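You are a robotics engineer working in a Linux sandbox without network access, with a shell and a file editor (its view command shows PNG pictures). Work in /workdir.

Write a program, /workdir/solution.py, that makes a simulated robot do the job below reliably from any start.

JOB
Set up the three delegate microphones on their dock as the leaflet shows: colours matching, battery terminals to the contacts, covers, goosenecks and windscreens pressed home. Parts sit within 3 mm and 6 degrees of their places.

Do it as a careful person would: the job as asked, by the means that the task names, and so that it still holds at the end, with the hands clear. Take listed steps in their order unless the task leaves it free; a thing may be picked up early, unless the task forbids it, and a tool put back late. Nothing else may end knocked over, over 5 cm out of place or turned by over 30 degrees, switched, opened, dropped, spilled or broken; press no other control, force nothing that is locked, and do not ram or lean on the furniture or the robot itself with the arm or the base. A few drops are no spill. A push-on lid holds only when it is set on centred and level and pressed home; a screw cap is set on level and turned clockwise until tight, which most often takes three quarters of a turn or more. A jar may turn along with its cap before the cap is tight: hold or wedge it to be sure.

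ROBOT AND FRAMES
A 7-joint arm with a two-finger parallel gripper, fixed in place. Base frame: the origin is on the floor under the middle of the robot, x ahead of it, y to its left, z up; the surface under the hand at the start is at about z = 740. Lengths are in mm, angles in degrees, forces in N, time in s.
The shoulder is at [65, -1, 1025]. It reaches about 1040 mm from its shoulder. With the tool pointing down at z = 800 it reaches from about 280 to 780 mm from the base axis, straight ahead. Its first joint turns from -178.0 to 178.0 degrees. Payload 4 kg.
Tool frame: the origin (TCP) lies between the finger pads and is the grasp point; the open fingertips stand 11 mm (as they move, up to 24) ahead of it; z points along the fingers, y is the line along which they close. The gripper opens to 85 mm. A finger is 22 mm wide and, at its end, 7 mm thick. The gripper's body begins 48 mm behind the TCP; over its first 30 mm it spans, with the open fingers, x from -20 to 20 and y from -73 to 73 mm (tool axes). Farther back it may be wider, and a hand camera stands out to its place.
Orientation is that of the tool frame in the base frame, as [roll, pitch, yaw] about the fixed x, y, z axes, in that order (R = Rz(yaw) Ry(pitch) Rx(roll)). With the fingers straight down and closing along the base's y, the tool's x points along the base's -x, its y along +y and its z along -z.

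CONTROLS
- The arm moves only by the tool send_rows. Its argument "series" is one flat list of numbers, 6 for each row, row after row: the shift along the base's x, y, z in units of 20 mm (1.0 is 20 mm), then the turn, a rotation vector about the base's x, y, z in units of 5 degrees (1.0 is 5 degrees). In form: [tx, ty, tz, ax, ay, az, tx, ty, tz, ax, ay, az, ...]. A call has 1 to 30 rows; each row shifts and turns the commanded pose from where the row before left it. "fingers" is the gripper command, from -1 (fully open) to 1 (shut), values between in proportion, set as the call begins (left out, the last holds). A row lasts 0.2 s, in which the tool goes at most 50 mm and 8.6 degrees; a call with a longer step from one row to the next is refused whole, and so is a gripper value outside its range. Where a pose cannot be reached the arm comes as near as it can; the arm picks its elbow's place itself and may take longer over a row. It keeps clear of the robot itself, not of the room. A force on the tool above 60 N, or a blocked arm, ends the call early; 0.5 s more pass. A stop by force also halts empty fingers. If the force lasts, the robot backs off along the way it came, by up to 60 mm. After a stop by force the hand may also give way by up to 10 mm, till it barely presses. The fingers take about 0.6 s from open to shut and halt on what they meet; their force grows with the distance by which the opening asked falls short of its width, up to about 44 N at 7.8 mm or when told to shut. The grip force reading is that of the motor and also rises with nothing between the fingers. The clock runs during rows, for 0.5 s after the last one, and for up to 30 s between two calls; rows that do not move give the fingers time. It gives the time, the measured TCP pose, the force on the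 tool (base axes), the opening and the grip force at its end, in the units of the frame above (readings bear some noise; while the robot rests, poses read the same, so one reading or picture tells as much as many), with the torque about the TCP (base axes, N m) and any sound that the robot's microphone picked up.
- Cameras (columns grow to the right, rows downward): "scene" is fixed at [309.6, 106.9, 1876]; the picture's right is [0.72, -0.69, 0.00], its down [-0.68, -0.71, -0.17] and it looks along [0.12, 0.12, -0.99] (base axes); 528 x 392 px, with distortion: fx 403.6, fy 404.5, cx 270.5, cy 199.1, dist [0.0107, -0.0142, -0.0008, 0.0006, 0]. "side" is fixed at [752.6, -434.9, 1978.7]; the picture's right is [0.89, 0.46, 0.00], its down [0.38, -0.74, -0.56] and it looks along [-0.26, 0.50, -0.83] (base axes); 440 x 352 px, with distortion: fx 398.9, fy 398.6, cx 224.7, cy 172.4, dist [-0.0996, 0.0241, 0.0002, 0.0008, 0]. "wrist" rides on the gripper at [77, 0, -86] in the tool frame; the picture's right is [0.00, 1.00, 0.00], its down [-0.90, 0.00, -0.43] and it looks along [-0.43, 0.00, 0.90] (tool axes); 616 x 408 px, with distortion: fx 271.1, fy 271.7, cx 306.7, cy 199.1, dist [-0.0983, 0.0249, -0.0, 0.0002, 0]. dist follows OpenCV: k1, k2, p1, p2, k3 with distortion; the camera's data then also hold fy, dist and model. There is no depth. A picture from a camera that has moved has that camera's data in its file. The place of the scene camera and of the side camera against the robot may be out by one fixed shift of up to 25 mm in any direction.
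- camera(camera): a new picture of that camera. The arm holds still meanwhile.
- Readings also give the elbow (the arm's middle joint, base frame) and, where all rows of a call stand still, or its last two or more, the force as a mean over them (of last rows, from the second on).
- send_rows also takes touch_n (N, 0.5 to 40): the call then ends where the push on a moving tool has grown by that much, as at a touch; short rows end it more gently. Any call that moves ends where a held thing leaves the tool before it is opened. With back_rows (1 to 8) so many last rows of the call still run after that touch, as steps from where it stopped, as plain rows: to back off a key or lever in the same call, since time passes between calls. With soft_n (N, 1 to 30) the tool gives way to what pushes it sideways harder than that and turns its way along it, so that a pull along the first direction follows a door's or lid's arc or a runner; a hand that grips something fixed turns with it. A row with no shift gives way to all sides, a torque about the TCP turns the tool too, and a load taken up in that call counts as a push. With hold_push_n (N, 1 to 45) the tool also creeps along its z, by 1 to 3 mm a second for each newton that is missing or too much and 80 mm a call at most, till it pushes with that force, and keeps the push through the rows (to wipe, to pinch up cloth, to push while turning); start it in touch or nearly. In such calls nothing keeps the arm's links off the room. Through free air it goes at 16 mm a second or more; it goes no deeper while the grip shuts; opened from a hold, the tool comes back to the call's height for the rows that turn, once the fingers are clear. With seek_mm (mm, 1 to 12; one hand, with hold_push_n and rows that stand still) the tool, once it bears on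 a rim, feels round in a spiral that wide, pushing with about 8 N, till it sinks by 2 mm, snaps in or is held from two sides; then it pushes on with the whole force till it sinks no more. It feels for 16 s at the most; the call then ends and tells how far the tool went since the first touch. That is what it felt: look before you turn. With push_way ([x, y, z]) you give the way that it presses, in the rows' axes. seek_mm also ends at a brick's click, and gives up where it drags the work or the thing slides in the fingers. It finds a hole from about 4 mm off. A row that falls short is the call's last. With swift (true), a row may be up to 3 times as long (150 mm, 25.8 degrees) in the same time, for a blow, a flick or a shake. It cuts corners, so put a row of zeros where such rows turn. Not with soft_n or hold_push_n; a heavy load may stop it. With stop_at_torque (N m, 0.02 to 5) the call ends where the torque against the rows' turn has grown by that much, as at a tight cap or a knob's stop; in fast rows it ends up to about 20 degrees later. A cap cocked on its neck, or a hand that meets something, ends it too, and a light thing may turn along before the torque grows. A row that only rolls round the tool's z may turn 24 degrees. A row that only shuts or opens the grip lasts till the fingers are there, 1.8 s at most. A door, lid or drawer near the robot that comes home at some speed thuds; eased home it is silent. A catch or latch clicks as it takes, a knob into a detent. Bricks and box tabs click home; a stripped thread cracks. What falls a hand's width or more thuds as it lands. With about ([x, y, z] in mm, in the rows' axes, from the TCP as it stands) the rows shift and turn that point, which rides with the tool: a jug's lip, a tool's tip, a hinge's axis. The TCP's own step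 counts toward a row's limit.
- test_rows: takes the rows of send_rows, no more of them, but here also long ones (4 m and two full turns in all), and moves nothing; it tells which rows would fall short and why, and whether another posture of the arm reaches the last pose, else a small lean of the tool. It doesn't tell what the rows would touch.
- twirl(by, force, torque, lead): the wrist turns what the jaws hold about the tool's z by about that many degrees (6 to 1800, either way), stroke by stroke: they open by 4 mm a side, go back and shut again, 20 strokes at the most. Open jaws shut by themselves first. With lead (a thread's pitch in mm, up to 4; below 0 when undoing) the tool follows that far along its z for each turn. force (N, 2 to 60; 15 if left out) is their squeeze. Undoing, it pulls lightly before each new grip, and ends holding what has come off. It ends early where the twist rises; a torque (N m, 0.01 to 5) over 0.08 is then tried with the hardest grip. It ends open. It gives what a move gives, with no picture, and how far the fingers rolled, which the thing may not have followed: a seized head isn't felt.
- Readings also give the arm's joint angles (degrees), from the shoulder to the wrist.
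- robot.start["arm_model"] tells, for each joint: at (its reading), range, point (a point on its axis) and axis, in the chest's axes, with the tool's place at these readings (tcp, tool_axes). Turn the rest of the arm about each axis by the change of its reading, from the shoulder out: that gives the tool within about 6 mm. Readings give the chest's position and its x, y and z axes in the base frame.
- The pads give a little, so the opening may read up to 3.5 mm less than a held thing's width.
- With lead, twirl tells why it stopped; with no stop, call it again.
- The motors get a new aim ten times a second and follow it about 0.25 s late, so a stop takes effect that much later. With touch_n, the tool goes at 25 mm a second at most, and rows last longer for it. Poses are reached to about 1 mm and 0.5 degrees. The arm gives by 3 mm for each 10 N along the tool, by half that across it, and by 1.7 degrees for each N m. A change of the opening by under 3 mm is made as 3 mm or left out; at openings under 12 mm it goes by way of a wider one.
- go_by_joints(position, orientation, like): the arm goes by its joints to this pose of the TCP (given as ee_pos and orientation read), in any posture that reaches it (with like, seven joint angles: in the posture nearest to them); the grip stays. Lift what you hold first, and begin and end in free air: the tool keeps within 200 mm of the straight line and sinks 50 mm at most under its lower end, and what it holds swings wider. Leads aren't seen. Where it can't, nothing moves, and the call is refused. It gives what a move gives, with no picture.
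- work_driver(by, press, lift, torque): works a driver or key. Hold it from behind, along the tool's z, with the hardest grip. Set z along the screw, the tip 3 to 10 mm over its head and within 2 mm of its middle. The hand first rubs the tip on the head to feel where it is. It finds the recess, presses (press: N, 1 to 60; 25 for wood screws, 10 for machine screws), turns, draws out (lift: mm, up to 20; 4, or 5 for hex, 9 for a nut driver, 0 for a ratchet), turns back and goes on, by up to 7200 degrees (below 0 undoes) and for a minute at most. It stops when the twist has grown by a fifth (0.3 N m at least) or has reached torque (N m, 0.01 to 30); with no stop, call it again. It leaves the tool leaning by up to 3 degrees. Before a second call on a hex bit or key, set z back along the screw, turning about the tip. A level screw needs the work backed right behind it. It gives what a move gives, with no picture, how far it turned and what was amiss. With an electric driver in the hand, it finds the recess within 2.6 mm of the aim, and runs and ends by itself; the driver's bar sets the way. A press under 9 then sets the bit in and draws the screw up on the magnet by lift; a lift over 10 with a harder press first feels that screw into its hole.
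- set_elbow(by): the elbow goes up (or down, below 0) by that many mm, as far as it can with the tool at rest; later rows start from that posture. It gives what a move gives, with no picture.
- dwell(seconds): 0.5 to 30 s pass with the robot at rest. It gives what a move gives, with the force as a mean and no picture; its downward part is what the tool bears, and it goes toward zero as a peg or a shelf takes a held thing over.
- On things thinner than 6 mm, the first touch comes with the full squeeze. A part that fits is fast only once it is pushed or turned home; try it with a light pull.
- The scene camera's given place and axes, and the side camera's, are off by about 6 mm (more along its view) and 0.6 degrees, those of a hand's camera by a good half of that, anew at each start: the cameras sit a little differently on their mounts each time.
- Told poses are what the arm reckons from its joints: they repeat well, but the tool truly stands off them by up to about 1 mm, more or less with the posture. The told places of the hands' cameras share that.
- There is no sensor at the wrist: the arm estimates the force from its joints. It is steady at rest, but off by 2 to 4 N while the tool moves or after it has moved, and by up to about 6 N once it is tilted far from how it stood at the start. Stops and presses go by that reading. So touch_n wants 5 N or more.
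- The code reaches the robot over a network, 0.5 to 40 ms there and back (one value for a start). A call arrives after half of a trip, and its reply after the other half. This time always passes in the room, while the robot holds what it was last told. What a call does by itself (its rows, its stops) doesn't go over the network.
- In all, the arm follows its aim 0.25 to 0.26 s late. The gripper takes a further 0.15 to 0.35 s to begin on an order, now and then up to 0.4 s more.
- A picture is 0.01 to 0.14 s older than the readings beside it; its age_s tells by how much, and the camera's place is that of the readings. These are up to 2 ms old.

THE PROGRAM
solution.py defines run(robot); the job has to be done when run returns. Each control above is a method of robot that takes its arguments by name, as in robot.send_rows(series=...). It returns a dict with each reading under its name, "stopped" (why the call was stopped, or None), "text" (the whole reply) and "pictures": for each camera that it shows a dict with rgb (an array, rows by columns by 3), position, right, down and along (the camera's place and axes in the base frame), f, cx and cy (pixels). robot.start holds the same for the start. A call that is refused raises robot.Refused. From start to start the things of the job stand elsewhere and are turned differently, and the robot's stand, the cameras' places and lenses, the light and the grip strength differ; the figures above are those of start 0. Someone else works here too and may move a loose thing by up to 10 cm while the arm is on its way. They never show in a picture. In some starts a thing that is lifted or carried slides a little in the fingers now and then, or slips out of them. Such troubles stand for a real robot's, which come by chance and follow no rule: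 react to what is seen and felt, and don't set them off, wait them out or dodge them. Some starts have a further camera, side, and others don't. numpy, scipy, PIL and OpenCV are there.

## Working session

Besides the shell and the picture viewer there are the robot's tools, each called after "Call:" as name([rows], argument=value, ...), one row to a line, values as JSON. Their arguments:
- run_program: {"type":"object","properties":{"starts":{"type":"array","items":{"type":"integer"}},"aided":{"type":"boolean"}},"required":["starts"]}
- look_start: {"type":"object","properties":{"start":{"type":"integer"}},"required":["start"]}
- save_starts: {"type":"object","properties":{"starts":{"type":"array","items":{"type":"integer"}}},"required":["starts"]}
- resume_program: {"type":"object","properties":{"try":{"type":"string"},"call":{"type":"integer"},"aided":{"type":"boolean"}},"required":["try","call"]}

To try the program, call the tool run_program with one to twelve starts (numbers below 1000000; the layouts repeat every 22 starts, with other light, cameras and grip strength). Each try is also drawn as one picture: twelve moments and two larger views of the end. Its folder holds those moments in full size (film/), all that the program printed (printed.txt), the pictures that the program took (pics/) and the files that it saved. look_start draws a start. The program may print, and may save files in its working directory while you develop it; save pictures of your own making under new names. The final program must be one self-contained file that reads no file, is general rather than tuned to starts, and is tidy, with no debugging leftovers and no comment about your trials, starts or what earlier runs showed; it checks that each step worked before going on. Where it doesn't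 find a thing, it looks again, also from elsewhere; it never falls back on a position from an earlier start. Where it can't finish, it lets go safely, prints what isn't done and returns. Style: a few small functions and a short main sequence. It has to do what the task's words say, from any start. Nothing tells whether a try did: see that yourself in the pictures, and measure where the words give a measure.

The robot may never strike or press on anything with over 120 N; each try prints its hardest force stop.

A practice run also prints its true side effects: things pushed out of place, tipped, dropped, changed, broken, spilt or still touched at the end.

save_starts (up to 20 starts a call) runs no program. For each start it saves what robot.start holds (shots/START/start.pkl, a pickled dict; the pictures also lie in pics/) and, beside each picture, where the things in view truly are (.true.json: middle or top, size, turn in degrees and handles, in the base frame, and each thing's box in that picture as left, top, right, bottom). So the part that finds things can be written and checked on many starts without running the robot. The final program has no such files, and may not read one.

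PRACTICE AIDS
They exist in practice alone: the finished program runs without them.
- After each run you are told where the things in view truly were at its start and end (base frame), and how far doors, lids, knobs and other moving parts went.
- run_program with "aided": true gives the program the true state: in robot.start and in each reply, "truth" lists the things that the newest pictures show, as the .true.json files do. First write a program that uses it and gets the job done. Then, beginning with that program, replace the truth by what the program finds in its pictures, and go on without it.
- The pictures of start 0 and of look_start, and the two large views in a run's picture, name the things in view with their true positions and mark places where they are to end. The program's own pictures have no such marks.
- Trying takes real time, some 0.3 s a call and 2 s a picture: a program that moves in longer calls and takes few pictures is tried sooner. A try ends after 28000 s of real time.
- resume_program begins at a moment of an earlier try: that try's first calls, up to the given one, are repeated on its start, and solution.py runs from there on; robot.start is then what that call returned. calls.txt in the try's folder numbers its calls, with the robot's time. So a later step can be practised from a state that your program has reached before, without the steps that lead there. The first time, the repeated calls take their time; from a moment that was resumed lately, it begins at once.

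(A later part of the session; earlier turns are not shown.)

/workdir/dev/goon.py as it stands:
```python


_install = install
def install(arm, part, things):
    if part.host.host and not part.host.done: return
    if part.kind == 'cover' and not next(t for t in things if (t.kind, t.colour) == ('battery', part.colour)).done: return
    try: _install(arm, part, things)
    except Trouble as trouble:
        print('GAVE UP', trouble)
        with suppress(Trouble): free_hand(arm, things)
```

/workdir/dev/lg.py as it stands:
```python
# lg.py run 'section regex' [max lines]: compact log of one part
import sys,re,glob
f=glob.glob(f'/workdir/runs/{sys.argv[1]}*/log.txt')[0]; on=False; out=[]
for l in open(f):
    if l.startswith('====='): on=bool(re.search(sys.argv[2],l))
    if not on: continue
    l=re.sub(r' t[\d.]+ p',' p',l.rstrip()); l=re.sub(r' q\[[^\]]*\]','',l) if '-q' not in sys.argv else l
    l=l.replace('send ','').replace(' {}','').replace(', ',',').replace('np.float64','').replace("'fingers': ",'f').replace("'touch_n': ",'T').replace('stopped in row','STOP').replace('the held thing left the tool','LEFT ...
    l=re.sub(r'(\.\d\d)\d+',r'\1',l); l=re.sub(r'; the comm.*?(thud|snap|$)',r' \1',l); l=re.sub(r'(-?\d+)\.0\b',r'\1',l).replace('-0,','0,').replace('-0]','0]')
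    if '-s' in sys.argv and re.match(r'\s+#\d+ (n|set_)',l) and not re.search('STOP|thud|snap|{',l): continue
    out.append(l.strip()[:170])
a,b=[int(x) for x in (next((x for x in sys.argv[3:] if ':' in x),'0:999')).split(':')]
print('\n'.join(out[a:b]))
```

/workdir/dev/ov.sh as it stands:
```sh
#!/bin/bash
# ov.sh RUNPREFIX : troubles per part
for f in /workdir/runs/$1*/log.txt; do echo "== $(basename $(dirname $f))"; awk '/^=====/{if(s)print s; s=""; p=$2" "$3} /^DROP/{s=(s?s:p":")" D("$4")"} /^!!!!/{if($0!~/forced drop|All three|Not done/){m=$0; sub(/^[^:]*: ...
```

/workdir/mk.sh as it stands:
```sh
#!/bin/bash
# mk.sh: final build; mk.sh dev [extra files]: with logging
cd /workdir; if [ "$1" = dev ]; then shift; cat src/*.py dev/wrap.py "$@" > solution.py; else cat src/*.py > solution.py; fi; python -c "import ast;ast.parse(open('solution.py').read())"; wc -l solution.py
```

```bash
cd /workdir && cat src/e_plan.py src/f_grasp.py
```

```text
# ---------------------------------------------------------------- reach and room

SHOULDER, UPPER_ARM, FOREARM, HAND = np.array([60.0, 0.0, 1025.0]), 420.8, 314.4, 309.5
NEAREST, FARTHEST, WIDEST = 252, 728, 105
EYE, SIGHT = np.array([77, 0, -86]), np.array([-0.43, 0, 0.9])


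def forearm_frame(azimuth, radius, height):
    """The frame at the wrist, with z along the forearm, when the elbow is up."""
    span = np.hypot(radius, height)
    bend = np.arccos(np.clip((span ** 2 + FOREARM ** 2 - UPPER_ARM ** 2) / (2 * span * FOREARM), -1, 1))
    pitch = 90 - np.degrees(np.arctan2(height, radius) - bend)
    return frame(*SHOULDER, yaw=azimuth) @ frame(radius, 0, height, pitch=pitch)


def posture(tool):
    """Azimuth, radius and height of the wrist about the shoulder, then the three angles of the wrist."""
    wrist = tool[:3, 3] - HAND * tool[:3, 2] - SHOULDER
    place = heading(wrist), np.hypot(*wrist[:2]), wrist[2]
    turn = forearm_frame(*place)[:3, :3].T @ tool[:3, :3]
    return np.array([*place, heading(turn[:, 2]), angle(turn[:, 2], [0, 0, 1]), heading(turn[2] * [1, -1, 0])])


def tool_at(place):
    """The inverse of posture()."""
    return forearm_frame(*place[:3]) @ frame(pitch=place[4], yaw=place[3]) @ frame(z=HAND, yaw=place[5] + 180)


def strain(tool):
    """How awkward a tool pose is for the arm; infinite where it is out of reach."""
    _, radius, height, swing, bend, roll = posture(tool)
    span = np.hypot(radius, height)
    if not (NEAREST <= span <= FARTHEST and 8 < bend < 113 and abs(swing) < 140):
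        return np.inf
    excess = np.array([(span - 690) / 25, (285 - span) / 20, (25 - bend) / 12, (bend - 98) / 10]).clip(0)
    return excess @ excess + (swing / 110) ** 2 + (roll / 145) ** 6


def within_reach(tool):
    """The pose shifted toward or away from the robot as far as it takes to reach it."""
    azimuth, radius, height = posture(tool)[:3]
    limits = np.sqrt(np.maximum(np.array([NEAREST + 1, FARTHEST - 1]) ** 2 - height ** 2, 0))
    return frame(*apply(frame(yaw=azimuth), [np.clip(radius, *limits) - radius, 0, 0])) @ tool


def is_workable(point):
    """Whether a point on the table is neither too far off, nor at the robot's foot or behind it."""
    offset = (point - SHOULDER)[:2]
    return 170 < norm(offset) < 1000 and abs(heading(offset)) < WIDEST + 5


def hand_balls(opening):
    """The hand, its camera and the wrist as balls (x, y, z, radius) in the tool frame."""
    tip, gap = finger_reach(opening), opening / 2
    finger = [(x, gap + 3.5, tip - back, 3.5) for x in (-8, 0, 8) for back in (3, 9, 15)]
    finger += [(x, gap + radius, tip - back, radius) for x in (-4, 4) for back, radius in ((25, 7), (37, 9), (50, 13))]
    finger += [(0, 0.55 * gap + 31, -46, 17), (0, 53, -68, 20), (0, 20, -68, 20), (77, 24, -103, 22)]
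    trunk = [(0, 0, -100, 40), (50, 0, -120, 25)] + [(0, 0, -back, 48) for back in range(145, 340, 45)]
    return np.array(finger + [(x, -y, z, radius) for x, y, z, radius in finger] + trunk)


def part_balls(part, in_hand):
    """A held part as points along its edges, in the tool frame."""
    points = part.shape.edges[:, 0]
    points = points[np.unique((points / 9).round(), axis=0, return_index=True)[1]]
    return np.c_[apply(in_hand, points), np.ones(len(points))]


def clearance(tools, balls, things, floor=TABLE):
    """The least gap that the balls keep to the things and to the floor level, over all the tool poses."""
    points = np.concatenate([apply(tool, balls[:, :3]) for tool in tools])
    radii = np.tile(balls[:, 3], len(tools))
    gap = min(40, np.min(points[:, 2] - radii) - floor)
    for thing in things:
        near = norm(points - thing.centre, axis=1) - radii < norm(thing.shape.half) + gap
        if near.any():
            planes = thing.shape.bulk @ inv(thing.pose)
            gap = min(gap, np.min((points[near] @ planes[:, :3].T + planes[:, 3]).max(1) - radii[near]))
    return gap


def line_of(start, end, stride=15):
    """Poses along a straight move, without the first."""
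    step = step_between(start, end)
    count = int(max(norm(step[:3]) / stride, norm(step[3:]) / 7.5)) + 1
    return [stepped(start, step * (i + 1) / count) for i in range(count)]


def route(start, goal, roll, balls, things):
    """The lowest clear way: up, round the robot and down. `roll` is the present angle of the last joint."""
    def way(height, bow):
        ends = [within_reach(raised(tool, max(0, height - tool[2, 3]))) for tool in (start, goal)]
        a, b = map(posture, ends)
        a[5] += 360 * round((roll - a[5]) / 360)
        count = int(np.max(np.abs(b - a) / [3, 25, 25, 7, 7, 7]) + abs(bow) / 12) + 1
        corners = [within_reach(raised(start, rise)) for rise in np.arange(0, ends[0][2, 3] - start[2, 3], 25)]
        for share in np.r_[0, np.linspace(0, 1, count + 1), 1]:
            tool = tool_at(a + share * (b - a))
            tool[2, 3] = ends[0][2, 3] + share * (ends[1][2, 3] - ends[0][2, 3])
            aside = apply(frame(yaw=posture(tool)[0]), [bow * min(1, 5 * share, 5 - 5 * share), 0, 0])
            corners.append(within_reach(frame(*aside) @ tool))
        corners += [within_reach(raised(goal, rise)) for rise in np.arange(0, ends[1][2, 3] - goal[2, 3], 25)[::-1]]
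        return corners + [goal]

    floor, options = TABLE + 38, []
    enough = min(14, clearance([start], balls, things) - 1, clearance([goal], balls, things) - 1)
    for height in np.arange(min(start[2, 3], goal[2, 3]), 1260, 25):
        for bow in (0, -60, 60):
            corners = way(height, bow)
            poses = [pose for a, b in zip(corners, corners[1:]) for pose in line_of(a, b)]
            afield = [p for p in poses if min(norm((p - end)[:2, 3]) for end in (start, goal)) > 30]
            gap = min(clearance(poses, balls, things), clearance(afield, balls, [], floor) if afield else 40)
            if gap >= enough:
                return corners
            options.append((gap, corners))
    gap, corners = max(options, key=lambda option: option[0])
    if gap < 2:
        raise OutOfReach('there is no clear way')
    return corners


# ---------------------------------------------------------------- grasps

# A pinch closes along an axis of the part, about `centre`. The fingertips go below that by the first of
# `depths` that there is room for. A `final` pinch leaves the part free to go into its seat.
Pinch = namedtuple('Pinch', 'axis width centre depths final')
# A part sits at `seat` on its host, `sink` below the rim, and is past the rim once it is within `entered` of there.
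# `spins` are the turns about z that look the same. `rests` are the (roll, pitch) at which it may be put down:
# the usual one, then those that serve to turn it over.
Fitting = namedtuple('Fitting', 'host seat sink entered snaps spins rests pinches')
ROUND = range(0, 360, 20)
FITTINGS = {
    'unit': Fitting('dock', frame(0, 4.5, 13.5), 9.5, 4, False, [0], [(0, 0), (90, 0), (-90, 0), (0, 45), (0, -45)], [
        Pinch(0, 58, (0, 2, 18), (4, -3), True), Pinch(2, 35.7, (0, 2, 18), (0, -10), False),
        Pinch(0, 58, (0, 30, 18), (4, -3), False), Pinch(0, 58, (0, -30, 18), (4, -3), False)]),
    'battery': Fitting('unit', frame(0, 2, 14.2), 21.5, 17, False, [0], [(0, 0), (0, 90), (0, -90)], [
        Pinch(0, 26.4, (0, -1, 8.8), (1.5,), True), Pinch(1, 48, (0, 0, 8.8), (5, 0), False),
        *(Pinch(axis, width, (0, y, 8.8), (4, -2), False) for axis, width in ((0, 26.4), (2, 17.6)) for y in (-16, -2, 12))]),
    'cover': Fitting('unit', frame(0, 2, 32), 4, 6, True, [0, 180], [(0, 0), (0, 55), (0, -55), (55, 0), (-55, 0)], [
        Pinch(0, 8, (0, 0, 9), (3.8,), True), Pinch(0, 50, (0, 0, 1.8), (8, 3), False),
        Pinch(1, 61, (0, 0, 1.8), (8, 3), False), Pinch(2, 3.5, (19, 0, 1.8), (6,), False),
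        Pinch(2, 3.5, (-19, 0, 1.8), (6,), False), Pinch(2, 3.5, (0, 25, 1.8), (5,), False),
        Pinch(2, 3.5, (0, -25, 1.8), (5,), False)]),
    'gooseneck': Fitting('unit', frame(0, 52, 21), 16, 12, True, ROUND, [(0, 90)], [
        Pinch(1, 9.7, (0, 0, 153), (10.5, 4, 1.5), True), Pinch(1, 17.6, (0, 0, 36), (6, 2), True),
        *(Pinch(1, 7.8, (0, 0, z), (6, 3, 1.5), True) for z in (72, 91, 110)), Pinch(1, 12, (0, 0, 10), (6, 3), False)]),
    'windscreen': Fitting('gooseneck', frame(z=141), 24, 19, True, ROUND, [(0, 90), (0, 0)], [
        Pinch(1, 26, (0, 0, 18.5), (10.5, 5), True), Pinch(2, 37, (0, 0, 18.5), (9, 4), False)]),
    'plate': Fitting('unit', frame(0, -60.2, 22.2), 13.5, 10, False, [0, 180], [(90, 0), (-90, 0)], [
        Pinch(1, 3, (0, 0, 32), (12, 2), True), Pinch(0, 48, (0, 0, 32), (6, 2), True),
        Pinch(0, 48, (0, 0, 14), (6, 2), False), Pinch(2, 44.2, (0, 0, 22), (6, 2), False),
        Pinch(1, 3, (0, 0, 10), (10, 2), False)]),
}
TILTS = (0, 10, -10, 20, -20, 32, -32, 45, -45, 57, -57, 68, -68)
Grasp = namedtuple('Grasp', 'cost pinch opening tool in_hand')
Move = namedtuple('Move', 'cost grasp target host')
NO_MOVE = Move(np.inf, None, None, None)


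def seats(part):
    """The poses at which a part is home. A plate that comes out of the rack keeps facing forward."""
    fitting = FITTINGS[part.kind]
    bay = frame(x=BAYS[part.colour] if part.kind == 'unit' else 0)
    spins = [0] if part.kind == 'plate' and part.origin is None else fitting.spins
    return [part.host.pose @ bay @ fitting.seat @ frame(yaw=spin) for spin in spins]


def seat_under(part):
    """The seat that the part has entered, if any."""
    for seat in seats(part):
        step = step_between(seat, part.pose)
        if norm(step[:2]) < 3 and abs(step[2]) < FITTINGS[part.kind].entered and norm(step[3:5]) < 15 and abs(step[5]) < 11:
            return seat
    return None


def resting(thing, attitude=np.eye(4)):
    """The pose of a thing that lies on the table in some attitude, with its centre over the origin."""
    x, y, _ = apply(attitude, thing.shape.centre)
    return frame(-x, -y, TABLE - apply(attitude, thing.shape.corners)[:, 2].min()) @ attitude


def rests(part):
    return [resting(part, frame(roll=roll, pitch=pitch)) for roll, pitch in FITTINGS[part.kind].rests]


def attitudes(part):
    """Leans that, with every heading, cover all the ways in which a part may lie."""
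    if FITTINGS[part.kind].spins is ROUND:
        return [frame(pitch=pitch) for pitch in np.arange(0, 181, 7.5 if part.kind == 'gooseneck' else 15)]
    return [frame(roll=roll, pitch=pitch) for pitch in range(-90, 91, 30)
            for roll in (range(0, 360, 30) if abs(pitch) < 90 else [0])]


def spun(part, pose, rolls):
    """The poses that a round part may be said to have; when it lies, its y axis is off level by the rolls."""
    if FITTINGS[part.kind].spins is not ROUND:
        return [pose]
    if abs(pose[2, 2]) > 0.9:
        return [pose @ frame(yaw=spin) for spin in ROUND[:len(ROUND) // 2]]
    return [pose @ frame(yaw=heading(-pose[2, :2]) + roll) for roll in rolls]


def squared(in_hand, pinch):
    """The pose in the hand once the closing pads have lined the part up and centred it."""
    axis = in_hand[:3, pinch.axis] * np.sign(in_hand[1, pinch.axis])
    centre = apply(in_hand, pinch.centre)
    turn = np.degrees(np.cross(axis, [0, 1, 0]))
    return stepped(frame(*centre), [0, -centre[1], 0, *turn]) @ frame(*-centre) @ in_hand


def approach(tool):
    """Where the hand waits and looks before it goes down to a grasp."""
    return within_reach(raised(tool @ frame(z=-20), 45))


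def tilted(upright, pinch, tilt, depth, room):
    """A tool pose tilted about the line of the pinch, and how far the fingertips then reach past its centre.

    Where there is little room below, the part is taken with the lowest corner of the pads.
    """
    sine, cosine = abs(np.sin(np.radians(tilt))), np.cos(np.radians(tilt))
    edge = 11 if depth < room or room > 22 * sine else room / (2 * sine)
    ahead = (min(depth, room) - edge * sine) / cosine
    tool = upright @ frame(pitch=tilt) @ frame(x=np.sign(tilt) * (11 - edge), z=ahead - finger_reach(pinch.width))
    return tool, ahead


def beneath(part, pose, things):
    """The things that are no higher than the underside of a part."""
    floor = apply(pose, part.shape.corners)[:, 2].min()
    return [thing for thing in things if apply(thing.pose, thing.shape.corners)[:, 2].max() < floor + 3]


def fitted(part, pose, pinch, tool, things):
    """The opening with which the hand can come down to a grasp and its cost, or None if there is no room."""
    x, y, z = apply(inv(tool) @ pose, part.shape.edges[:, 0]).T
    if np.any((np.abs(x) < 11) & (z < finger_reach(pinch.width)) & (np.abs(y) > pinch.width / 2 + 1)):
        return None  # the pads would meet a wider piece first
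    below, shut = beneath(part, pose, things), hand_balls(pinch.width)
    if (clearance([tool], shut, below) < -1.5 or clearance([tool], shut[shut[:, 2] < -30], below) < 3
            or clearance([part.pose @ inv(pose) @ tool], shut[shut[:, 2] < -30], [part], -np.inf) < 2):
        return None
    for play, room in ((20, 1.5), (10, 1.5), (6, 0)):
        opening = min(85, pinch.width + play)
        gap = clearance(line_of(approach(tool), tool, 8), hand_balls(opening), besides(things, *below), -np.inf)
        if gap > room and clearance([tool], hand_balls(opening), below) > -1.5:
            return opening, max(0, 12 - gap) / 6 + 20 / play - 1 + 6 * (room == 0)
    return None


def grasps(part, pose, pinch, things, rolls=(0,)):
    """The ways to pinch the part at a pose that are within reach and leave room for the fingers."""
    floor = apply(pose, part.shape.corners)[:, 2].min()
    for own, flip, tilt in itertools.product(spun(part, pose, rolls), (1, -1), TILTS):
        across, centre = flip * own[:3, pinch.axis], apply(own, pinch.centre)
        if abs(across[2]) > 0.75:
            continue
        lever = norm((centre - apply(own, part.shape.centre))[:2])
        upright = frame(*centre, roll=180 - np.degrees(np.arcsin(across[2])), yaw=heading(across) + 90)
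        for depth in pinch.depths:
            tool, ahead = tilted(upright, pinch, tilt, depth, centre[2] - floor - 0.5)
            cost = (max(strain(tool), strain(raised(tool, 25))) + abs(tilt) / 20 + 4 * abs(across[2])
                    + max(0, -ahead) / 2 + (pinch.depths[0] - depth) / 4 + lever / 40
                    + 5 * sum(norm(step_between(tool, failed)) < 25 for failed in part.failed_grasps))
            if cost < np.inf and ahead > -9 and (room := fitted(part, own, pinch, tool, things)):
                yield Grasp(cost + room[1], pinch, room[0], tool, squared(inv(tool) @ own, pinch))
                break


def hides_seat(part, tool, seat):
    """Whether a seat can't be seen from the hand that is about to bring the part there."""
    if part.kind == 'windscreen':
        return tool[2, 0] > 0  # from above, the windscreen covers the microphone
    x, _, z = apply(inv(raised(tool, 6)), seat[:3, 3]) - EYE
    return part.kind == 'gooseneck' and not -6 < heading([z, -x]) < 45


def moves(part, choices, targets, things, host=None):
    """The grasps among the choices that also serve to put the part down at a target, roughly the best first."""
    sink, options, ready = FITTINGS[part.kind].sink if host else 0, [], []
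    for grasp, target in itertools.product(choices, targets):
        tool = target @ inv(grasp.in_hand)
        lean = angle(tool[:3, 2], [0, 0, -1])
        if lean > 105 or (host and lean > 35 and part.kind in ('unit', 'battery', 'cover')):
            continue
        cost = grasp.cost + max(strain(tool), strain(raised(tool, sink + 20))) + lean / 30
        if cost < np.inf:
            options.append(Move(cost + 4 * bool(host and hides_seat(part, tool, target)), grasp, target, host))
    for move in sorted(options, key=lambda move: move.cost):
        while ready and ready[0].cost <= move.cost:
            yield ready.pop(0)
        tool, balls = move.target @ inv(move.grasp.in_hand), hand_balls(move.grasp.pinch.width + 8)
        if clearance([tool], balls, []) < -1.5 or clearance([tool], balls[balls[:, 2] < -30], []) < 3:
            continue
        gap = min(clearance(line_of(raised(tool, sink + 50), tool), balls, besides(things, host), -np.inf),
                  clearance([raised(tool, sink + 6)], balls, [host] if host else [], -np.inf) + 6)
        if gap > 2:
            ready = sorted(ready + [move._replace(cost=move.cost + max(0, 15 - gap) / 5)], key=lambda move: move.cost)
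    yield from ready


def free_spots(part, things):
    """A few handy places with room for the part, within the area in which things were found lying."""
    area = ConvexHull([thing.found_at[:2] for thing in things]).equations
    ball, others, rated = np.array([[0, 0, TABLE + 10, norm(part.shape.half)]]), besides(things, part), []
    for spot in np.mgrid[-200:800:25, -800:800:25].reshape(2, -1).T:
        inside = -np.max(area[:, :2] @ spot + area[:, 2])
        if inside > 0 and (room := clearance([frame(*spot)], ball, others, -np.inf)) > -0.3 * ball[0, 3]:
            awkward = abs(norm(spot - SHOULDER[:2]) - 480) / 6
            rated.append((room - awkward - max(0, ball[0, 3] + 20 - inside), spot))
    spots = []
    for _, spot in best_first(rated):
        if all(norm(spot - other) > 100 for other in spots):
            spots.append(spot)
    return spots[:4]


def stages(part, things):
    """Poses at which the part could be put down on the table; one that has fallen over may also stay so."""
    fallen = part.pose[2, 2] < 0.5 and FITTINGS[part.kind].spins is not ROUND
    poses = [frame(*spot, yaw=yaw) @ rest for spot in free_spots(part, things)
             for rest in rests(part) + [resting(part, part.pose)] * int(fallen) for yaw in range(0, 360, 30)]
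    balls = part_balls(part, np.eye(4))
    return [pose for pose in poses if clearance([pose], balls, besides(things, part), -np.inf) > 12]


def plan(part, things):
    """How to get the part to its seat or, if that is too awkward, to a place from which it is easier."""
    others, pinches, rack = besides(things, part), FITTINGS[part.kind].pinches, things[2]

    def direct(pose):
        choices = [grasp for pinch in pinches if pinch.final for grasp in grasps(part, pose, pinch, others)]
        home = next(moves(part, choices, seats(part), others, part.host), NO_MOVE)
        if part.kind == 'plate' and home.cost > 6 and abs(pose[2, 2]) < 0.9:  # the rack serves to stand it up
            slots = [rack.pose @ part.slot @ frame(yaw=spin) for spin in (0, 180)]
            return min(home, next(moves(part, choices, slots, others, rack), NO_MOVE), key=lambda move: move.cost)
        return home

    best, seen = direct(part.pose), set()
    if best.cost > 8:
        choices = [grasp for pinch in pinches for grasp in grasps(part, part.pose, pinch, others, range(-45, 46, 15))]
        for move in moves(part, sorted(choices, key=lambda grasp: grasp.cost)[:60], stages(part, things), others):
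            if move.cost + 6 > best.cost:
                break
            if id(move.target) not in seen:
                seen.add(id(move.target))
                onward = min(direct(move.target).cost, 20 + angle(move.target[:3, 2], [0, 0, 1]) / 9)
                best = min(best, move._replace(cost=move.cost + onward + 2), key=lambda option: option.cost)
    return best


def touches(point, things):
    """Poses at which the shut fingers bear on a point from above, each with a rating, the best first."""
    rated = []
    for yaw, tilt in itertools.product(range(0, 360, 15), (0, 25, -25)):
        tool = frame(*point, roll=180, yaw=yaw) @ frame(pitch=tilt) @ frame(x=11 * np.sign(tilt), z=-finger_reach(0))
        cost = strain(raised(tool, 35)) + strain(tool) + abs(tilt) / 4
        rated.append((clearance([tool], hand_balls(0), things) / 5 - cost, tool))
    return best_first(rated)


def plan_drag(part, things):
    """Where to bear on a part that the fingers can't get round, and the shift that drags it into the open."""
    others, body, fingers = besides(things, part), part_balls(part, np.eye(4)), hand_balls(0)
    walls = besides(others, *beneath(part, part.pose, others))
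    tight = min(0, clearance([part.pose], body, walls, -np.inf)) - 3
    x, y, _ = apply(part.pose, part.shape.mark) if part.kind == 'gooseneck' else part.centre
    tools = touches([x, y, apply(part.pose, part.shape.corners)[:, 2].max()], others)
    for length in (20, 45, 90, 160):
        shifts = [frame(*apply(frame(yaw=way), [length, 0, 0])) for way in np.arange(0, 360, 7.5)]
        rated = [(clearance([shift @ part.pose], body, walls, -np.inf), shift) for shift in shifts
                 if clearance(line_of(part.pose, shift @ part.pose, 8), body, walls, -np.inf) > tight]
        for _, shift in best_first(rated)[:10]:
            clear = (tool for rating, tool in tools if rating - strain(shift @ tool) > -np.inf
                     and clearance([raised(tool, 30), tool] + line_of(tool, shift @ tool), fingers, walls) > 1)
            if (tool := next(clear, None)) is not None and any(
                    any(grasps(part, shift @ part.pose, pinch, others)) for pinch in FITTINGS[part.kind].pinches):
                return tool, shift
    raise Trouble('there is no way to take it')
```

```bash
cd /workdir && printf "\nDROP = {'unit': 0, 'battery': 0, 'cover': 0, 'gooseneck': 0.45, 'windscreen': 0, 'plate': 0.4}\n" > dev/only_gp.py && ./mk.sh dev dev/goon.py dev/drop.py dev/only_gp.py && awk 'length > 120' src/*.py | wc -l && awk '{ if (length > m) m = length } END { print m }' src/*.py
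```

```text
1678 solution.py
10
126
```

Call:
run_program(starts=[44,46,48,50,58,62])

```text
start 44: the program ran to its end; ended at 1461 s after 704 calls; force stops 0; side effects: none; picture: runs/022_start44/film.png
truly, at the start (base frame, mm): charging dock middle [497.0, 249.0, 751.0], turned -45.0 degrees; delegate unit middle [372.0, 449.0, 758.0], turned -47.0 degrees; block battery middle [466.0, 31.0, 749.0], turned -166.0 degrees; name plate middle [748.0, 15.0, 778.0], turned -45.0 degrees; delegate unit middle [261.0, 666.0, 758.0], turned -169.0 degrees; block battery middle [301.0, 228.0, 749.0], turned -62.0 degrees; name plate middle [652.0, 112.0, 778.0], turned -45.0 degrees; delegate unit middle [217.0, 475.0, 758.0], turned -29.0 degrees; block battery middle [345.0, 161.0, 749.0], turned 125.0 degrees; name plate middle [700.0, 63.0, 778.0], turned -45.0 degrees; battery cover middle [26.0, 444.0, 747.0], turned 54.0 degrees; gooseneck middle [745.0, 108.0, 837.0], turned 45.0 degrees; foam windscreen middle [633.0, 26.0, 753.0], turned -74.0 degrees; battery cover middle [222.0, 289.0, 747.0], turned 155.0 degrees; gooseneck middle [793.0, 60.0, 837.0], turned 45.0 degrees; foam windscreen middle [659.0, -65.0, 753.0], turned -119.0 degrees
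truly, at the end (base frame, mm): charging dock middle [497.0, 249.0, 751.0], turned -45.0 degrees; delegate unit middle [434.0, 320.0, 772.0], turned -45.0 degrees; block battery middle [500.0, 252.0, 776.0], turned -45.0 degrees; name plate middle [392.0, 279.0, 798.0], turned -45.0 degrees; delegate unit middle [499.0, 251.0, 772.0], turned -45.0 degrees; block battery middle [569.0, 187.0, 776.0], turned -45.0 degrees; name plate middle [458.0, 210.0, 798.0], turned -45.0 degrees; delegate unit middle [567.0, 186.0, 772.0], turned -45.0 degrees; block battery middle [435.0, 323.0, 776.0], turned -44.0 degrees; name plate middle [524.0, 144.0, 798.0], turned -45.0 degrees; battery cover middle [435.0, 322.0, 793.0], turned -45.0 degrees; gooseneck middle [470.0, 358.0, 857.0], turned 106.0 degrees; foam windscreen middle [470.0, 358.0, 934.0], turned 156.0 degrees; battery cover middle [501.0, 252.0, 793.0], turned 135.0 degrees; gooseneck middle [536.0, 288.0, 857.0], turned 92.0 degrees; foam windscreen middle [536.0, 288.0, 934.0], turned -106.0 degrees
All three microphones are set up.

start 46: the program ran to its end; ended at 1737 s after 739 calls; force stops 0; side effects: none; picture: runs/022_start46/film.png
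truly, at the start (base frame, mm): charging dock middle [505.0, 51.0, 751.0], turned -90.0 degrees; delegate unit middle [539.0, 264.0, 758.0], turned 89.0 degrees; block battery middle [639.0, 95.0, 749.0], turned -16.0 degrees; name plate middle [473.0, -282.0, 778.0], turned -90.0 degrees; delegate unit middle [475.0, 487.0, 758.0], turned 22.0 degrees; block battery middle [377.0, -226.0, 749.0], turned 173.0 degrees; name plate middle [474.0, -146.0, 778.0], turned -90.0 degrees; delegate unit middle [542.0, 351.0, 758.0], turned -91.0 degrees; block battery middle [368.0, 221.0, 749.0], turned 136.0 degrees; name plate middle [473.0, -214.0, 778.0], turned -90.0 degrees; battery cover middle [370.0, 480.0, 747.0], turned -24.0 degrees; gooseneck middle [536.0, -215.0, 837.0], turned 0.0 degrees; foam windscreen middle [640.0, -393.0, 753.0], turned -61.0 degrees; battery cover middle [280.0, 189.0, 747.0], turned 30.0 degrees; gooseneck middle [536.0, -283.0, 837.0], turned 0.0 degrees; foam windscreen middle [291.0, 109.0, 753.0], turned 139.0 degrees
truly, at the end (base frame, mm): charging dock middle [505.0, 51.0, 751.0], turned -90.0 degrees; delegate unit middle [511.0, 146.0, 772.0], turned -90.0 degrees; block battery middle [510.0, 50.0, 776.0], turned -90.0 degrees; name plate middle [452.0, 146.0, 798.0], turned -90.0 degrees; delegate unit middle [510.0, 51.0, 772.0], turned -90.0 degrees; block battery middle [513.0, 145.0, 776.0], turned -91.0 degrees; name plate middle [450.0, 52.0, 798.0], turned -91.0 degrees; delegate unit middle [510.0, -44.0, 772.0], turned -89.0 degrees; block battery middle [512.0, -45.0, 776.0], turned -89.0 degrees; name plate middle [471.0, -43.0, 795.0], turned -179.0 degrees; battery cover middle [513.0, 146.0, 793.0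], turned -90.0 degrees; gooseneck middle [563.0, 146.0, 857.0], turned 2.0 degrees; foam windscreen middle [563.0, 146.0, 934.0], turned 114.0 degrees; battery cover middle [512.0, 51.0, 793.0], turned -90.0 degrees; gooseneck middle [562.0, 50.0, 857.0], turned 37.0 degrees; foam windscreen middle [562.0, 50.0, 934.0], turned 166.0 degrees
GAVE UP plate (blue) could not be found or fitted
Not done: plate (blue)

start 48: the program ran to its end; ended at 1311 s after 612 calls; force stops 0; side effects: none; picture: runs/022_start48/film.png
truly, at the start (base frame, mm): charging dock middle [515.0, -111.0, 751.0], turned -84.0 degrees; delegate unit middle [479.0, 121.0, 758.0], turned -98.0 degrees; block battery middle [333.0, -213.0, 749.0], turned 67.0 degrees; name plate middle [528.0, -480.0, 778.0], turned -109.0 degrees; delegate unit middle [702.0, 245.0, 758.0], turned -81.0 degrees; block battery middle [335.0, -90.0, 749.0], turned 173.0 degrees; name plate middle [573.0, -352.0, 778.0], turned -109.0 degrees; delegate unit middle [513.0, 246.0, 758.0], turned -76.0 degrees; block battery middle [377.0, -359.0, 749.0], turned -72.0 degrees; name plate middle [550.0, -416.0, 778.0], turned -109.0 degrees; battery cover middle [357.0, 290.0, 747.0], turned 57.0 degrees; gooseneck middle [610.0, -437.0, 837.0], turned -19.0 degrees; foam windscreen middle [317.0, -317.0, 753.0], turned -172.0 degrees; battery cover middle [349.0, 168.0, 747.0], turned 89.0 degrees; gooseneck middle [587.0, -501.0, 837.0], turned -19.0 degrees; foam windscreen middle [270.0, -120.0, 753.0], turned 121.0 degrees
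truly, at the end (base frame, mm): charging dock middle [515.0, -111.0, 751.0], turned -84.0 degrees; delegate unit middle [509.0, -17.0, 772.0], turned -84.0 degrees; block battery middle [529.0, -204.0, 776.0], turned -85.0 degrees; name plate middle [449.0, -22.0, 798.0], turned -84.0 degrees; delegate unit middle [520.0, -111.0, 772.0], turned -84.0 degrees; block battery middle [511.0, -18.0, 776.0], turned -84.0 degrees; name plate middle [460.0, -117.0, 798.0], turned -84.0 degrees; delegate unit middle [528.0, -205.0, 772.0], turned -84.0 degrees; block battery middle [522.0, -110.0, 776.0], turned -84.0 degrees; name plate middle [467.0, -211.0, 798.0], turned 96.0 degrees; battery cover middle [511.0, -17.0, 793.0], turned 96.0 degrees; gooseneck middle [561.0, -12.0, 857.0], turned 10.0 degrees; foam windscreen middle [561.0, -12.0, 934.0], turned 117.0 degrees; battery cover middle [522.0, -110.0, 793.0], turned 96.0 degrees; gooseneck middle [571.0, -105.0, 857.0], turned 10.0 degrees; foam windscreen middle [571.0, -105.0, 934.0], turned -125.0 degrees
All three microphones are set up.

start 50: the program ran to its end; ended at 967 s after 494 calls; force stops 0; side effects: none; picture: runs/022_start50/film.png
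truly, at the start (base frame, mm): charging dock middle [470.0, 330.0, 751.0], turned -49.0 degrees; delegate unit middle [300.0, 522.0, 758.0], turned -59.0 degrees; block battery middle [420.0, 140.0, 749.0], turned 105.0 degrees; name plate middle [761.0, 58.0, 778.0], turned -42.0 degrees; delegate unit middle [75.0, 513.0, 758.0], turned -1.0 degrees; block battery middle [566.0, 145.0, 749.0], turned -149.0 degrees; name plate middle [660.0, 149.0, 778.0], turned -42.0 degrees; delegate unit middle [172.0, 636.0, 758.0], turned -92.0 degrees; block battery middle [663.0, 340.0, 749.0], turned 137.0 degrees; name plate middle [710.0, 104.0, 778.0], turned -42.0 degrees; battery cover middle [451.0, 600.0, 747.0], turned 80.0 degrees; gooseneck middle [752.0, 151.0, 837.0], turned 48.0 degrees; foam windscreen middle [576.0, 33.0, 753.0], turned -86.0 degrees; battery cover middle [166.0, 429.0, 747.0], turned -69.0 degrees; gooseneck middle [803.0, 105.0, 837.0], turned 48.0 degrees; foam windscreen middle [360.0, 181.0, 753.0], turned -163.0 degrees
truly, at the end (base frame, mm): charging dock middle [470.0, 330.0, 751.0], turned -49.0 degrees; delegate unit middle [412.0, 405.0, 772.0], turned -49.0 degrees; block battery middle [415.0, 406.0, 776.0], turned -49.0 degrees; name plate middle [368.0, 365.0, 798.0], turned -49.0 degrees; delegate unit middle [474.0, 333.0, 772.0], turned -49.0 degrees; block battery middle [537.0, 264.0, 776.0], turned -49.0 degrees; name plate middle [427.0, 293.0, 798.0], turned -49.0 degrees; delegate unit middle [537.0, 262.0, 772.0], turned -49.0 degrees; block battery middle [476.0, 335.0, 776.0], turned -49.0 degrees; name plate middle [491.0, 224.0, 798.0], turned -49.0 degrees; battery cover middle [414.0, 406.0, 793.0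], turned 131.0 degrees; gooseneck middle [452.0, 439.0, 857.0], turned 10.0 degrees; foam windscreen middle [452.0, 439.0, 934.0], turned 173.0 degrees; battery cover middle [475.0, 335.0, 793.0], turned -49.0 degrees; gooseneck middle [513.0, 368.0, 857.0], turned 54.0 degrees; foam windscreen middle [513.0, 368.0, 934.0], turned -107.0 degrees
All three microphones are set up.

start 58: the program ran to its end; ended at 1193 s after 570 calls; force stops 0; side effects: none; picture: runs/022_start58/film.png
truly, at the start (base frame, mm): charging dock middle [442.0, 329.0, 751.0], turned -47.0 degrees; delegate unit middle [233.0, 450.0, 758.0], turned 141.0 degrees; block battery middle [560.0, 124.0, 749.0], turned 128.0 degrees; name plate middle [732.0, 94.0, 778.0], turned -48.0 degrees; delegate unit middle [246.0, 789.0, 758.0], turned 15.0 degrees; block battery middle [262.0, 278.0, 749.0], turned 104.0 degrees; name plate middle [641.0, 195.0, 778.0], turned -48.0 degrees; delegate unit middle [317.0, 638.0, 758.0], turned -50.0 degrees; block battery middle [289.0, 197.0, 749.0], turned 55.0 degrees; name plate middle [686.0, 145.0, 778.0], turned -48.0 degrees; battery cover middle [1.0, 482.0, 747.0], turned -118.0 degrees; gooseneck middle [733.0, 187.0, 837.0], turned 42.0 degrees; foam windscreen middle [430.0, 58.0, 753.0], turned -109.0 degrees; battery cover middle [121.0, 554.0, 747.0], turned -171.0 degrees; gooseneck middle [779.0, 137.0, 837.0], turned 42.0 degrees; foam windscreen middle [410.0, 163.0, 753.0], turned -135.0 degrees
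truly, at the end (base frame, mm): charging dock middle [442.0, 329.0, 751.0], turned -47.0 degrees; delegate unit middle [381.0, 402.0, 772.0], turned -47.0 degrees; block battery middle [383.0, 402.0, 776.0], turned -48.0 degrees; name plate middle [338.0, 361.0, 798.0], turned -47.0 degrees; delegate unit middle [446.0, 333.0, 772.0], turned -47.0 degrees; block battery middle [447.0, 335.0, 776.0], turned -48.0 degrees; name plate middle [402.0, 293.0, 798.0], turned -48.0 degrees; delegate unit middle [510.0, 263.0, 772.0], turned -47.0 degrees; block battery middle [512.0, 265.0, 776.0], turned -47.0 degrees; name plate middle [468.0, 223.0, 798.0], turned -47.0 degrees; battery cover middle [382.0, 403.0, 793.0], turned 133.0 degrees; gooseneck middle [419.0, 437.0, 857.0], turned 69.0 degrees; foam windscreen middle [419.0, 437.0, 934.0], turned 158.0 degrees; battery cover middle [447.0, 335.0, 793.0], turned 133.0 degrees; gooseneck middle [484.0, 369.0, 857.0], turned 67.0 degrees; foam windscreen middle [484.0, 369.0, 934.0], turned -122.0 degrees
All three microphones are set up.

start 62: the program ran to its end; ended at 1029 s after 515 calls; force stops 0; side effects: none; picture: runs/022_start62/film.png
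truly, at the start (base frame, mm): charging dock middle [561.0, 65.0, 751.0], turned 0.0 degrees; delegate unit middle [588.0, 288.0, 758.0], turned -93.0 degrees; block battery middle [348.0, 131.0, 749.0], turned 88.0 degrees; name plate middle [505.0, -294.0, 778.0], turned -92.0 degrees; delegate unit middle [543.0, 591.0, 758.0], turned 142.0 degrees; block battery middle [381.0, -123.0, 749.0], turned -180.0 degrees; name plate middle [511.0, -158.0, 778.0], turned -92.0 degrees; delegate unit middle [537.0, 405.0, 758.0], turned 107.0 degrees; block battery middle [343.0, 340.0, 749.0], turned 48.0 degrees; name plate middle [508.0, -226.0, 778.0], turned -92.0 degrees; battery cover middle [427.0, 535.0, 747.0], turned 168.0 degrees; gooseneck middle [571.0, -228.0, 837.0], turned -2.0 degrees; foam windscreen middle [746.0, -281.0, 753.0], turned -171.0 degrees; battery cover middle [578.0, 205.0, 747.0], turned -171.0 degrees; gooseneck middle [568.0, -296.0, 837.0], turned -2.0 degrees; foam windscreen middle [364.0, -334.0, 753.0], turned -120.0 degrees
truly, at the end (base frame, mm): charging dock middle [561.0, 65.0, 751.0], turned 0.0 degrees; delegate unit middle [466.0, 70.0, 772.0], turned 0.0 degrees; block battery middle [467.0, 73.0, 776.0], turned 1.0 degrees; name plate middle [466.0, 9.0, 798.0], turned -180.0 degrees; delegate unit middle [562.0, 70.0, 772.0], turned 0.0 degrees; block battery middle [656.0, 72.0, 776.0], turned -1.0 degrees; name plate middle [561.0, 12.0, 798.0], turned 0.0 degrees; delegate unit middle [656.0, 70.0, 772.0], turned 0.0 degrees; block battery middle [562.0, 73.0, 776.0], turned 0.0 degrees; name plate middle [654.0, 9.0, 798.0], turned 0.0 degrees; battery cover middle [466.0, 72.0, 793.0], turned -180.0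 degrees; gooseneck middle [466.0, 122.0, 857.0], turned 45.0 degrees; foam windscreen middle [466.0, 122.0, 934.0], turned 139.0 degrees; battery cover middle [562.0, 72.0, 793.0], turned 180.0 degrees; gooseneck middle [562.0, 122.0, 857.0], turned 68.0 degrees; foam windscreen middle [562.0, 122.0, 934.0], turned -101.0 degrees
All three microphones are set up.
```

```bash
cd /workdir && dev/ov.sh 022 && python dev/lg.py 022_start46 'plate .blue' -s | cut -c1-230 | head -90
```

```text
== 022_start44
battery (green): [the fingers did not ]
gooseneck (red): D(carry)
gooseneck (green): D(rise) [a place is out of re]
gooseneck (blue): D(carry)
windscreen (blue): S
plate (red): S D(carry) [it had to be dragged]+
plate (blue): [the fingers did not ] S [the fingers did not ] S D(seat) [it slipped in the fi]
== 022_start46
unit (blue): [it slipped in the fi]+
gooseneck (green): D(carry)
gooseneck (blue): D(seat)
plate (green): D(carry) [there is no way to t] S D(rise)
plate (blue): D(carry) S D(seat) [it slipped in the fi] NOTFOUND [!!!! GAVE UP plate (]
== 022_start48
gooseneck (blue): D(carry)
windscreen (green): [it does not show in ]
plate (green): D(carry)
plate (blue): D(carry) [it slipped in the fi]+ S D(carry) [it slipped in the fi]+ [there is no way to t]+
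== 022_start50
gooseneck (red): D(carry)
gooseneck (green): D(seat)
plate (blue): D(rise)
== 022_start58
unit (green): S
gooseneck (red): D(rise)
gooseneck (blue): D(carry) S [the fingers met some] S [the fingers did not ] S [it is not where it w]
== 022_start62
gooseneck (red): D(carry) h
windscreen (blue): [it is not where it w]
plate (red): D(carry) S
===== plate (blue) call 609 cpu 227
PLAN plate (blue) cost 1.1 unit (blue) axis 0 (0,0,32) open 68 tool [468.5,-214.4,803.5,-179.8,-10,-0.9] -> [447.6,-41.8,824.5,179.9,-9.8,-1]
#610 n1 d[0,0,0] {f-0.60} p[450.2,51,888.8][179.8,0.2,119.9] F[-1.4,-0.2,3.6] w68.1/0
#612 LOOK v103
RECOG plate (blue) True 0.94 moved [0.1,-0.2,0,0,0,-0.2]
#614 n13 d[3.1,0.2,-64.7] {T10} p[467.7,-214.6,803.3][-179.7,-10.1,-1.3] F[0.1,0.3,2.5] w68.1/0
#615 n1 d[0,0,0] {f1} p[467.3,-214.7,802.9][-179.7,-10.1,-1.3] F[-0.5,0.5,2.1] w48.1/36
DROP plate (blue) carry
#618 n3 d[-4.7,59,1.5] {f-0.41} p[464.3,-114.3,855.9][-179.6,-9.5,-1.4] F[-0.9,-0.7,1] w60.7/0
#620 n1 d[0,0,0] {f1} p[464,-114.2,855.5][-179.5,-9.4,-1.3] F[-1.2,-0.7,1.4] w0/29.2
!!!! plate (blue): forced drop
#621 n1 d[0,0,0] {f0.74} p[464,-114.2,855.6][-179.5,-9.4,-1.3] F[-1.3,-0.8,1.4] w10.8/0
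#623 n1 d[0,0,0] {f-1} p[459.3,-114.3,920.5][-179.6,-9.4,-1.3] F[-0.7,-0.5,3.2] w85.1/0
RELOCATE plate (blue) [467.7,-114,807.3,-0.6,0.4,-91.3]
#625 LOOK v104
#627 LOOK v105
#629 LOOK v106
TRACK rack moved [0.1,0,-0.2,0,0,0.1]
CAND plate (blue) ['0.93/0.70 [470,-169,780,-153,-88,62]','0.92/0.70 [470,-169,780,153,88,-118]','0.78/0.70 [470,-145,759,1,1,90]'] cpu 251
RELOCATED True [470.3,-169.1,779.9,-152.9,-88,61.8]
PLAN plate (blue) cost 8.1 STAGE axis 2 (0,0,22) open 64.2 tool [470.7,-146.6,795.3,178.2,0,-1.1] -> [549.8,300.3,780.7,178.2,0,28.9]
#630 n1 d[0,0,0] {f-0.51} p[443.1,-148.4,934.1][179.9,-0.1,-125.6] F[-0.7,0.5,1] w64.4/0.1
#632 LOOK v107
RECOG plate (blue) True 0.70 moved [0.2,0.7,0,0,0,1.4]
#634 n14 d[0.2,-0.3,-66] {T10} p[470.4,-144.9,794.6][178.3,0.1,0.6] F[0.2,0.2,1.3] w64.4/0
#635 n1 d[0,0,0] {f1} p[470.4,-144.8,794.7][178.3,0.1,0.6] F[0.2,0.2,1.3] w43.9/35.8
PUTDOWN plate (blue) [560.7,280.7,765.4,-152.9,-88,91.8]
#639 n17 d[0,0,-24] {T8} p[550.4,300.2,778.8][178.2,-0.1,28.7] F[-0.1,0.3,4.6] w43.9/35.6
FELT plate (blue) False off seat [110.8,322.4,-11.6]
#640 n1 d[0,0,0] {f-0.29} p[550.1,300.1,777.3][178.2,-0.1,28.7] F[-0.3,0.2,2.6] w54.7/0.1
PLAN plate (blue) cost 5 unit (blue) axis 1 (0,0,32) open 23 tool [539.2,320,777.2,178.7,-45,-60.2] -> [450.3,-55,820.1,179.8,46.7,-91.2]
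#642 n1 d[0,0,0] {f0.45} p[549.1,300.8,843.3][178.2,-0.1,28.7] F[-0.8,0.9,2.2] w22.8/0
#644 LOOK v108
RECOG plate (blue) True 0.71 moved [3.1,-1.2,0,0,0,-2.4]
#646 n13 d[6.7,-12.9,-58.5] {T10} p[543.7,319.9,777.3][178.5,-44.9,-62.4] F[1.1,2.2,3.9] w22.8/0
#647 n1 d[0,0,0] {f1} p[543.6,319.9,777.4][178.5,-44.9,-62.4] F[1.3,2.3,4.2] w3.2/30.6
#651 LOOK v109
HOST True moved [-0.1,1.2,0.1,0.1,0.2,0.4]
DROP plate (blue) seat
#652 n3 d[0.5,0,-0.9] {f0.64} p[451,-55.1,851.9][179.4,47,-91.2] F[-1.9,-1.1,4.1] w14.7/0.1
#654 n1 d[0,0,0] {f1} p[451,-55.1,852.1][179.4,47,-91.1] F[-2,-1,4.2] w0/28.4
!!!! plate (blue): forced drop
#655 n1 d[0,0,0] {f0.74} p[451,-55.1,852.1][179.4,47,-91.1] F[-1.9,-1.1,4.2] w10.8/0
#657 n1 d[0,0,0] {f-1} p[450.9,-73.2,909.3][179.4,46.9,-91.1] F[-2.1,-3.2,4.6] w85.1/0.1
RELOCATE plate (blue) [450.9,-41.7,807.2,-0.4,0.1,-90.8]
#659 set_ n0 d[0,0,0] {'by': 200} p[432.4,-79.7,934.3][179.9,0.2,-115.8] F[-1.9,0.8,2.5] w85.1/0
#660 LOOK v110
#662 LOOK v111
#664 LOOK v112
TRACK dock moved [-0.1,-1.2,0.5,0.2,0.1,0.1]
CAND plate (blue) ['0.56/0.68 [450,-18,811,-141,-84,-130]','0.56/0.68 [450,-18,811,141,84,50]','0.50/0.50 [452,-42,793,3,3,-90]'] cpu 291
RELOCATED True [450.5,-18.5,811.3,-140.7,-84.2,-129.9]
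PLAN plate (blue) cost 6.6 rack axis 1 (0,0,32) open 23 tool [449.3,-63.2,821.6,-174.8,44.9,-87.1] -> [470.4,-227.6,799.6,-180,-49.5,89.2]
#665 n1 d[0,0,0] {f0.45} p[440.6,-0.4,934.2][179.9,0,103.7] F[-0.4,-1.5,2.4] w23.7/0.1
#668 LOOK v113
RECOG plate (blue) False 0.44 moved [0,0,0,0,0,0]
#670 n13 d[0.7,13.6,-60] {T10} p[449.1,-63.7,821.2][-174.9,45,-87.3] F[-2,-1.9,5.3] w23.7/0.1
#671 n1 d[0,0,0] {f1} p[448.8,-63.9,821.4][-175.2,45,-87.3] F[-4.2,-1.8,6.1] w3.2/31.4
#673 n30 d[21,-163.2,-12.9] p[458.3,-91.5,858.3][-145.1,33.7,-42.4] F[-2.7,-2.7,3.1] w0/25.2 STOP 9: LEFT
!!!! plate (blue): it slipped in the fingers
#674 n1 d[0,0,0] {f0.74} p[458.3,-91.4,858.4][-145.1,33.7,-42.4] F[-2.3,-2.7,3.4] w10.8/0
#676 n1 d[0,0,0] {f-1} p[457.2,-110.1,915][-145.1,33.7,-42.4] F[-2.8,-2.6,2.3] w85.1/0.1
RELOCATE plate (blue) [444.9,-49.1,845.5,-87.3,-61.5,-156.7]
#679 LOOK v114
#681 LOOK v115
#683 LOOK v116
TRACK dock moved [0.1,-0.1,-0.4,0.2,0,-0.1]
CAND plate (blue) ['0.44/0.46 [420,-57,753,-37,-33,-84]','0.43/0.47 [250,29,759,-86,-61,-5]','0.42/0.45 [418,-61,752,42,40,97]'] cpu 353
#685 LOOK v117
#688 LOOK v118
#690 set_ n0 d[0,0,0] {'by': 200} p[226.3,86.7,923.4][-180,0.1,125] F[0.9,-0.2,3.8] w85.1/0
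#691 LOOK v119
CAND plate (blue) ['0.70/0.59 [137,-106,776,144,1,-2]','0.56/0.49 [137,-106,775,-143,0,178]','0.56/0.49 [137,-106,775,143,0,-2]'] cpu 375
#693 LOOK v120
#696 LOOK v121
#699 LOOK v122
CAND plate (blue) ['0.58/0.66 [466,-24,794,-89,19,176]','0.57/0.66 [466,-24,794,89,-19,-4]','0.52/0.48 [481,-43,808,124,3,-88]'] cpu 419
#701 LOOK v123
#703 LOOK v124
#705 LOOK v125
TRACK dock moved [0.5,1.2,-0.2,0.1,-0.1,-0.3]
CAND plate (blue) ['0.48/0.49 [485,-53,801,-74,-64,68]','0.46/0.45 [485,-53,801,74,63,-112]','0.42/0.55 [520,-19,795,29,0,0]'] cpu 476
#707 LOOK v126
#709 LOOK v127
#711 LOOK v128
TRACK dock moved [-0.9,-0.5,0,0,0.1,0.3]
CAND plate (blue) ['0.66/0.54 [400,-44,763,90,-4,90]','0.65/0.54 [400,-44,763,-90,4,-90]','0.61/0.54 [400,-43,763,-91,-2,-90]'] cpu 553
#713 LOOK v129
#715 LOOK v130
#717 set_ n0 d[0,0,0] {'by': 200} p[268.1,-1.8,962.6][-179.9,0,98.5] F[0.2,-1,3.7] w85.1/0
```

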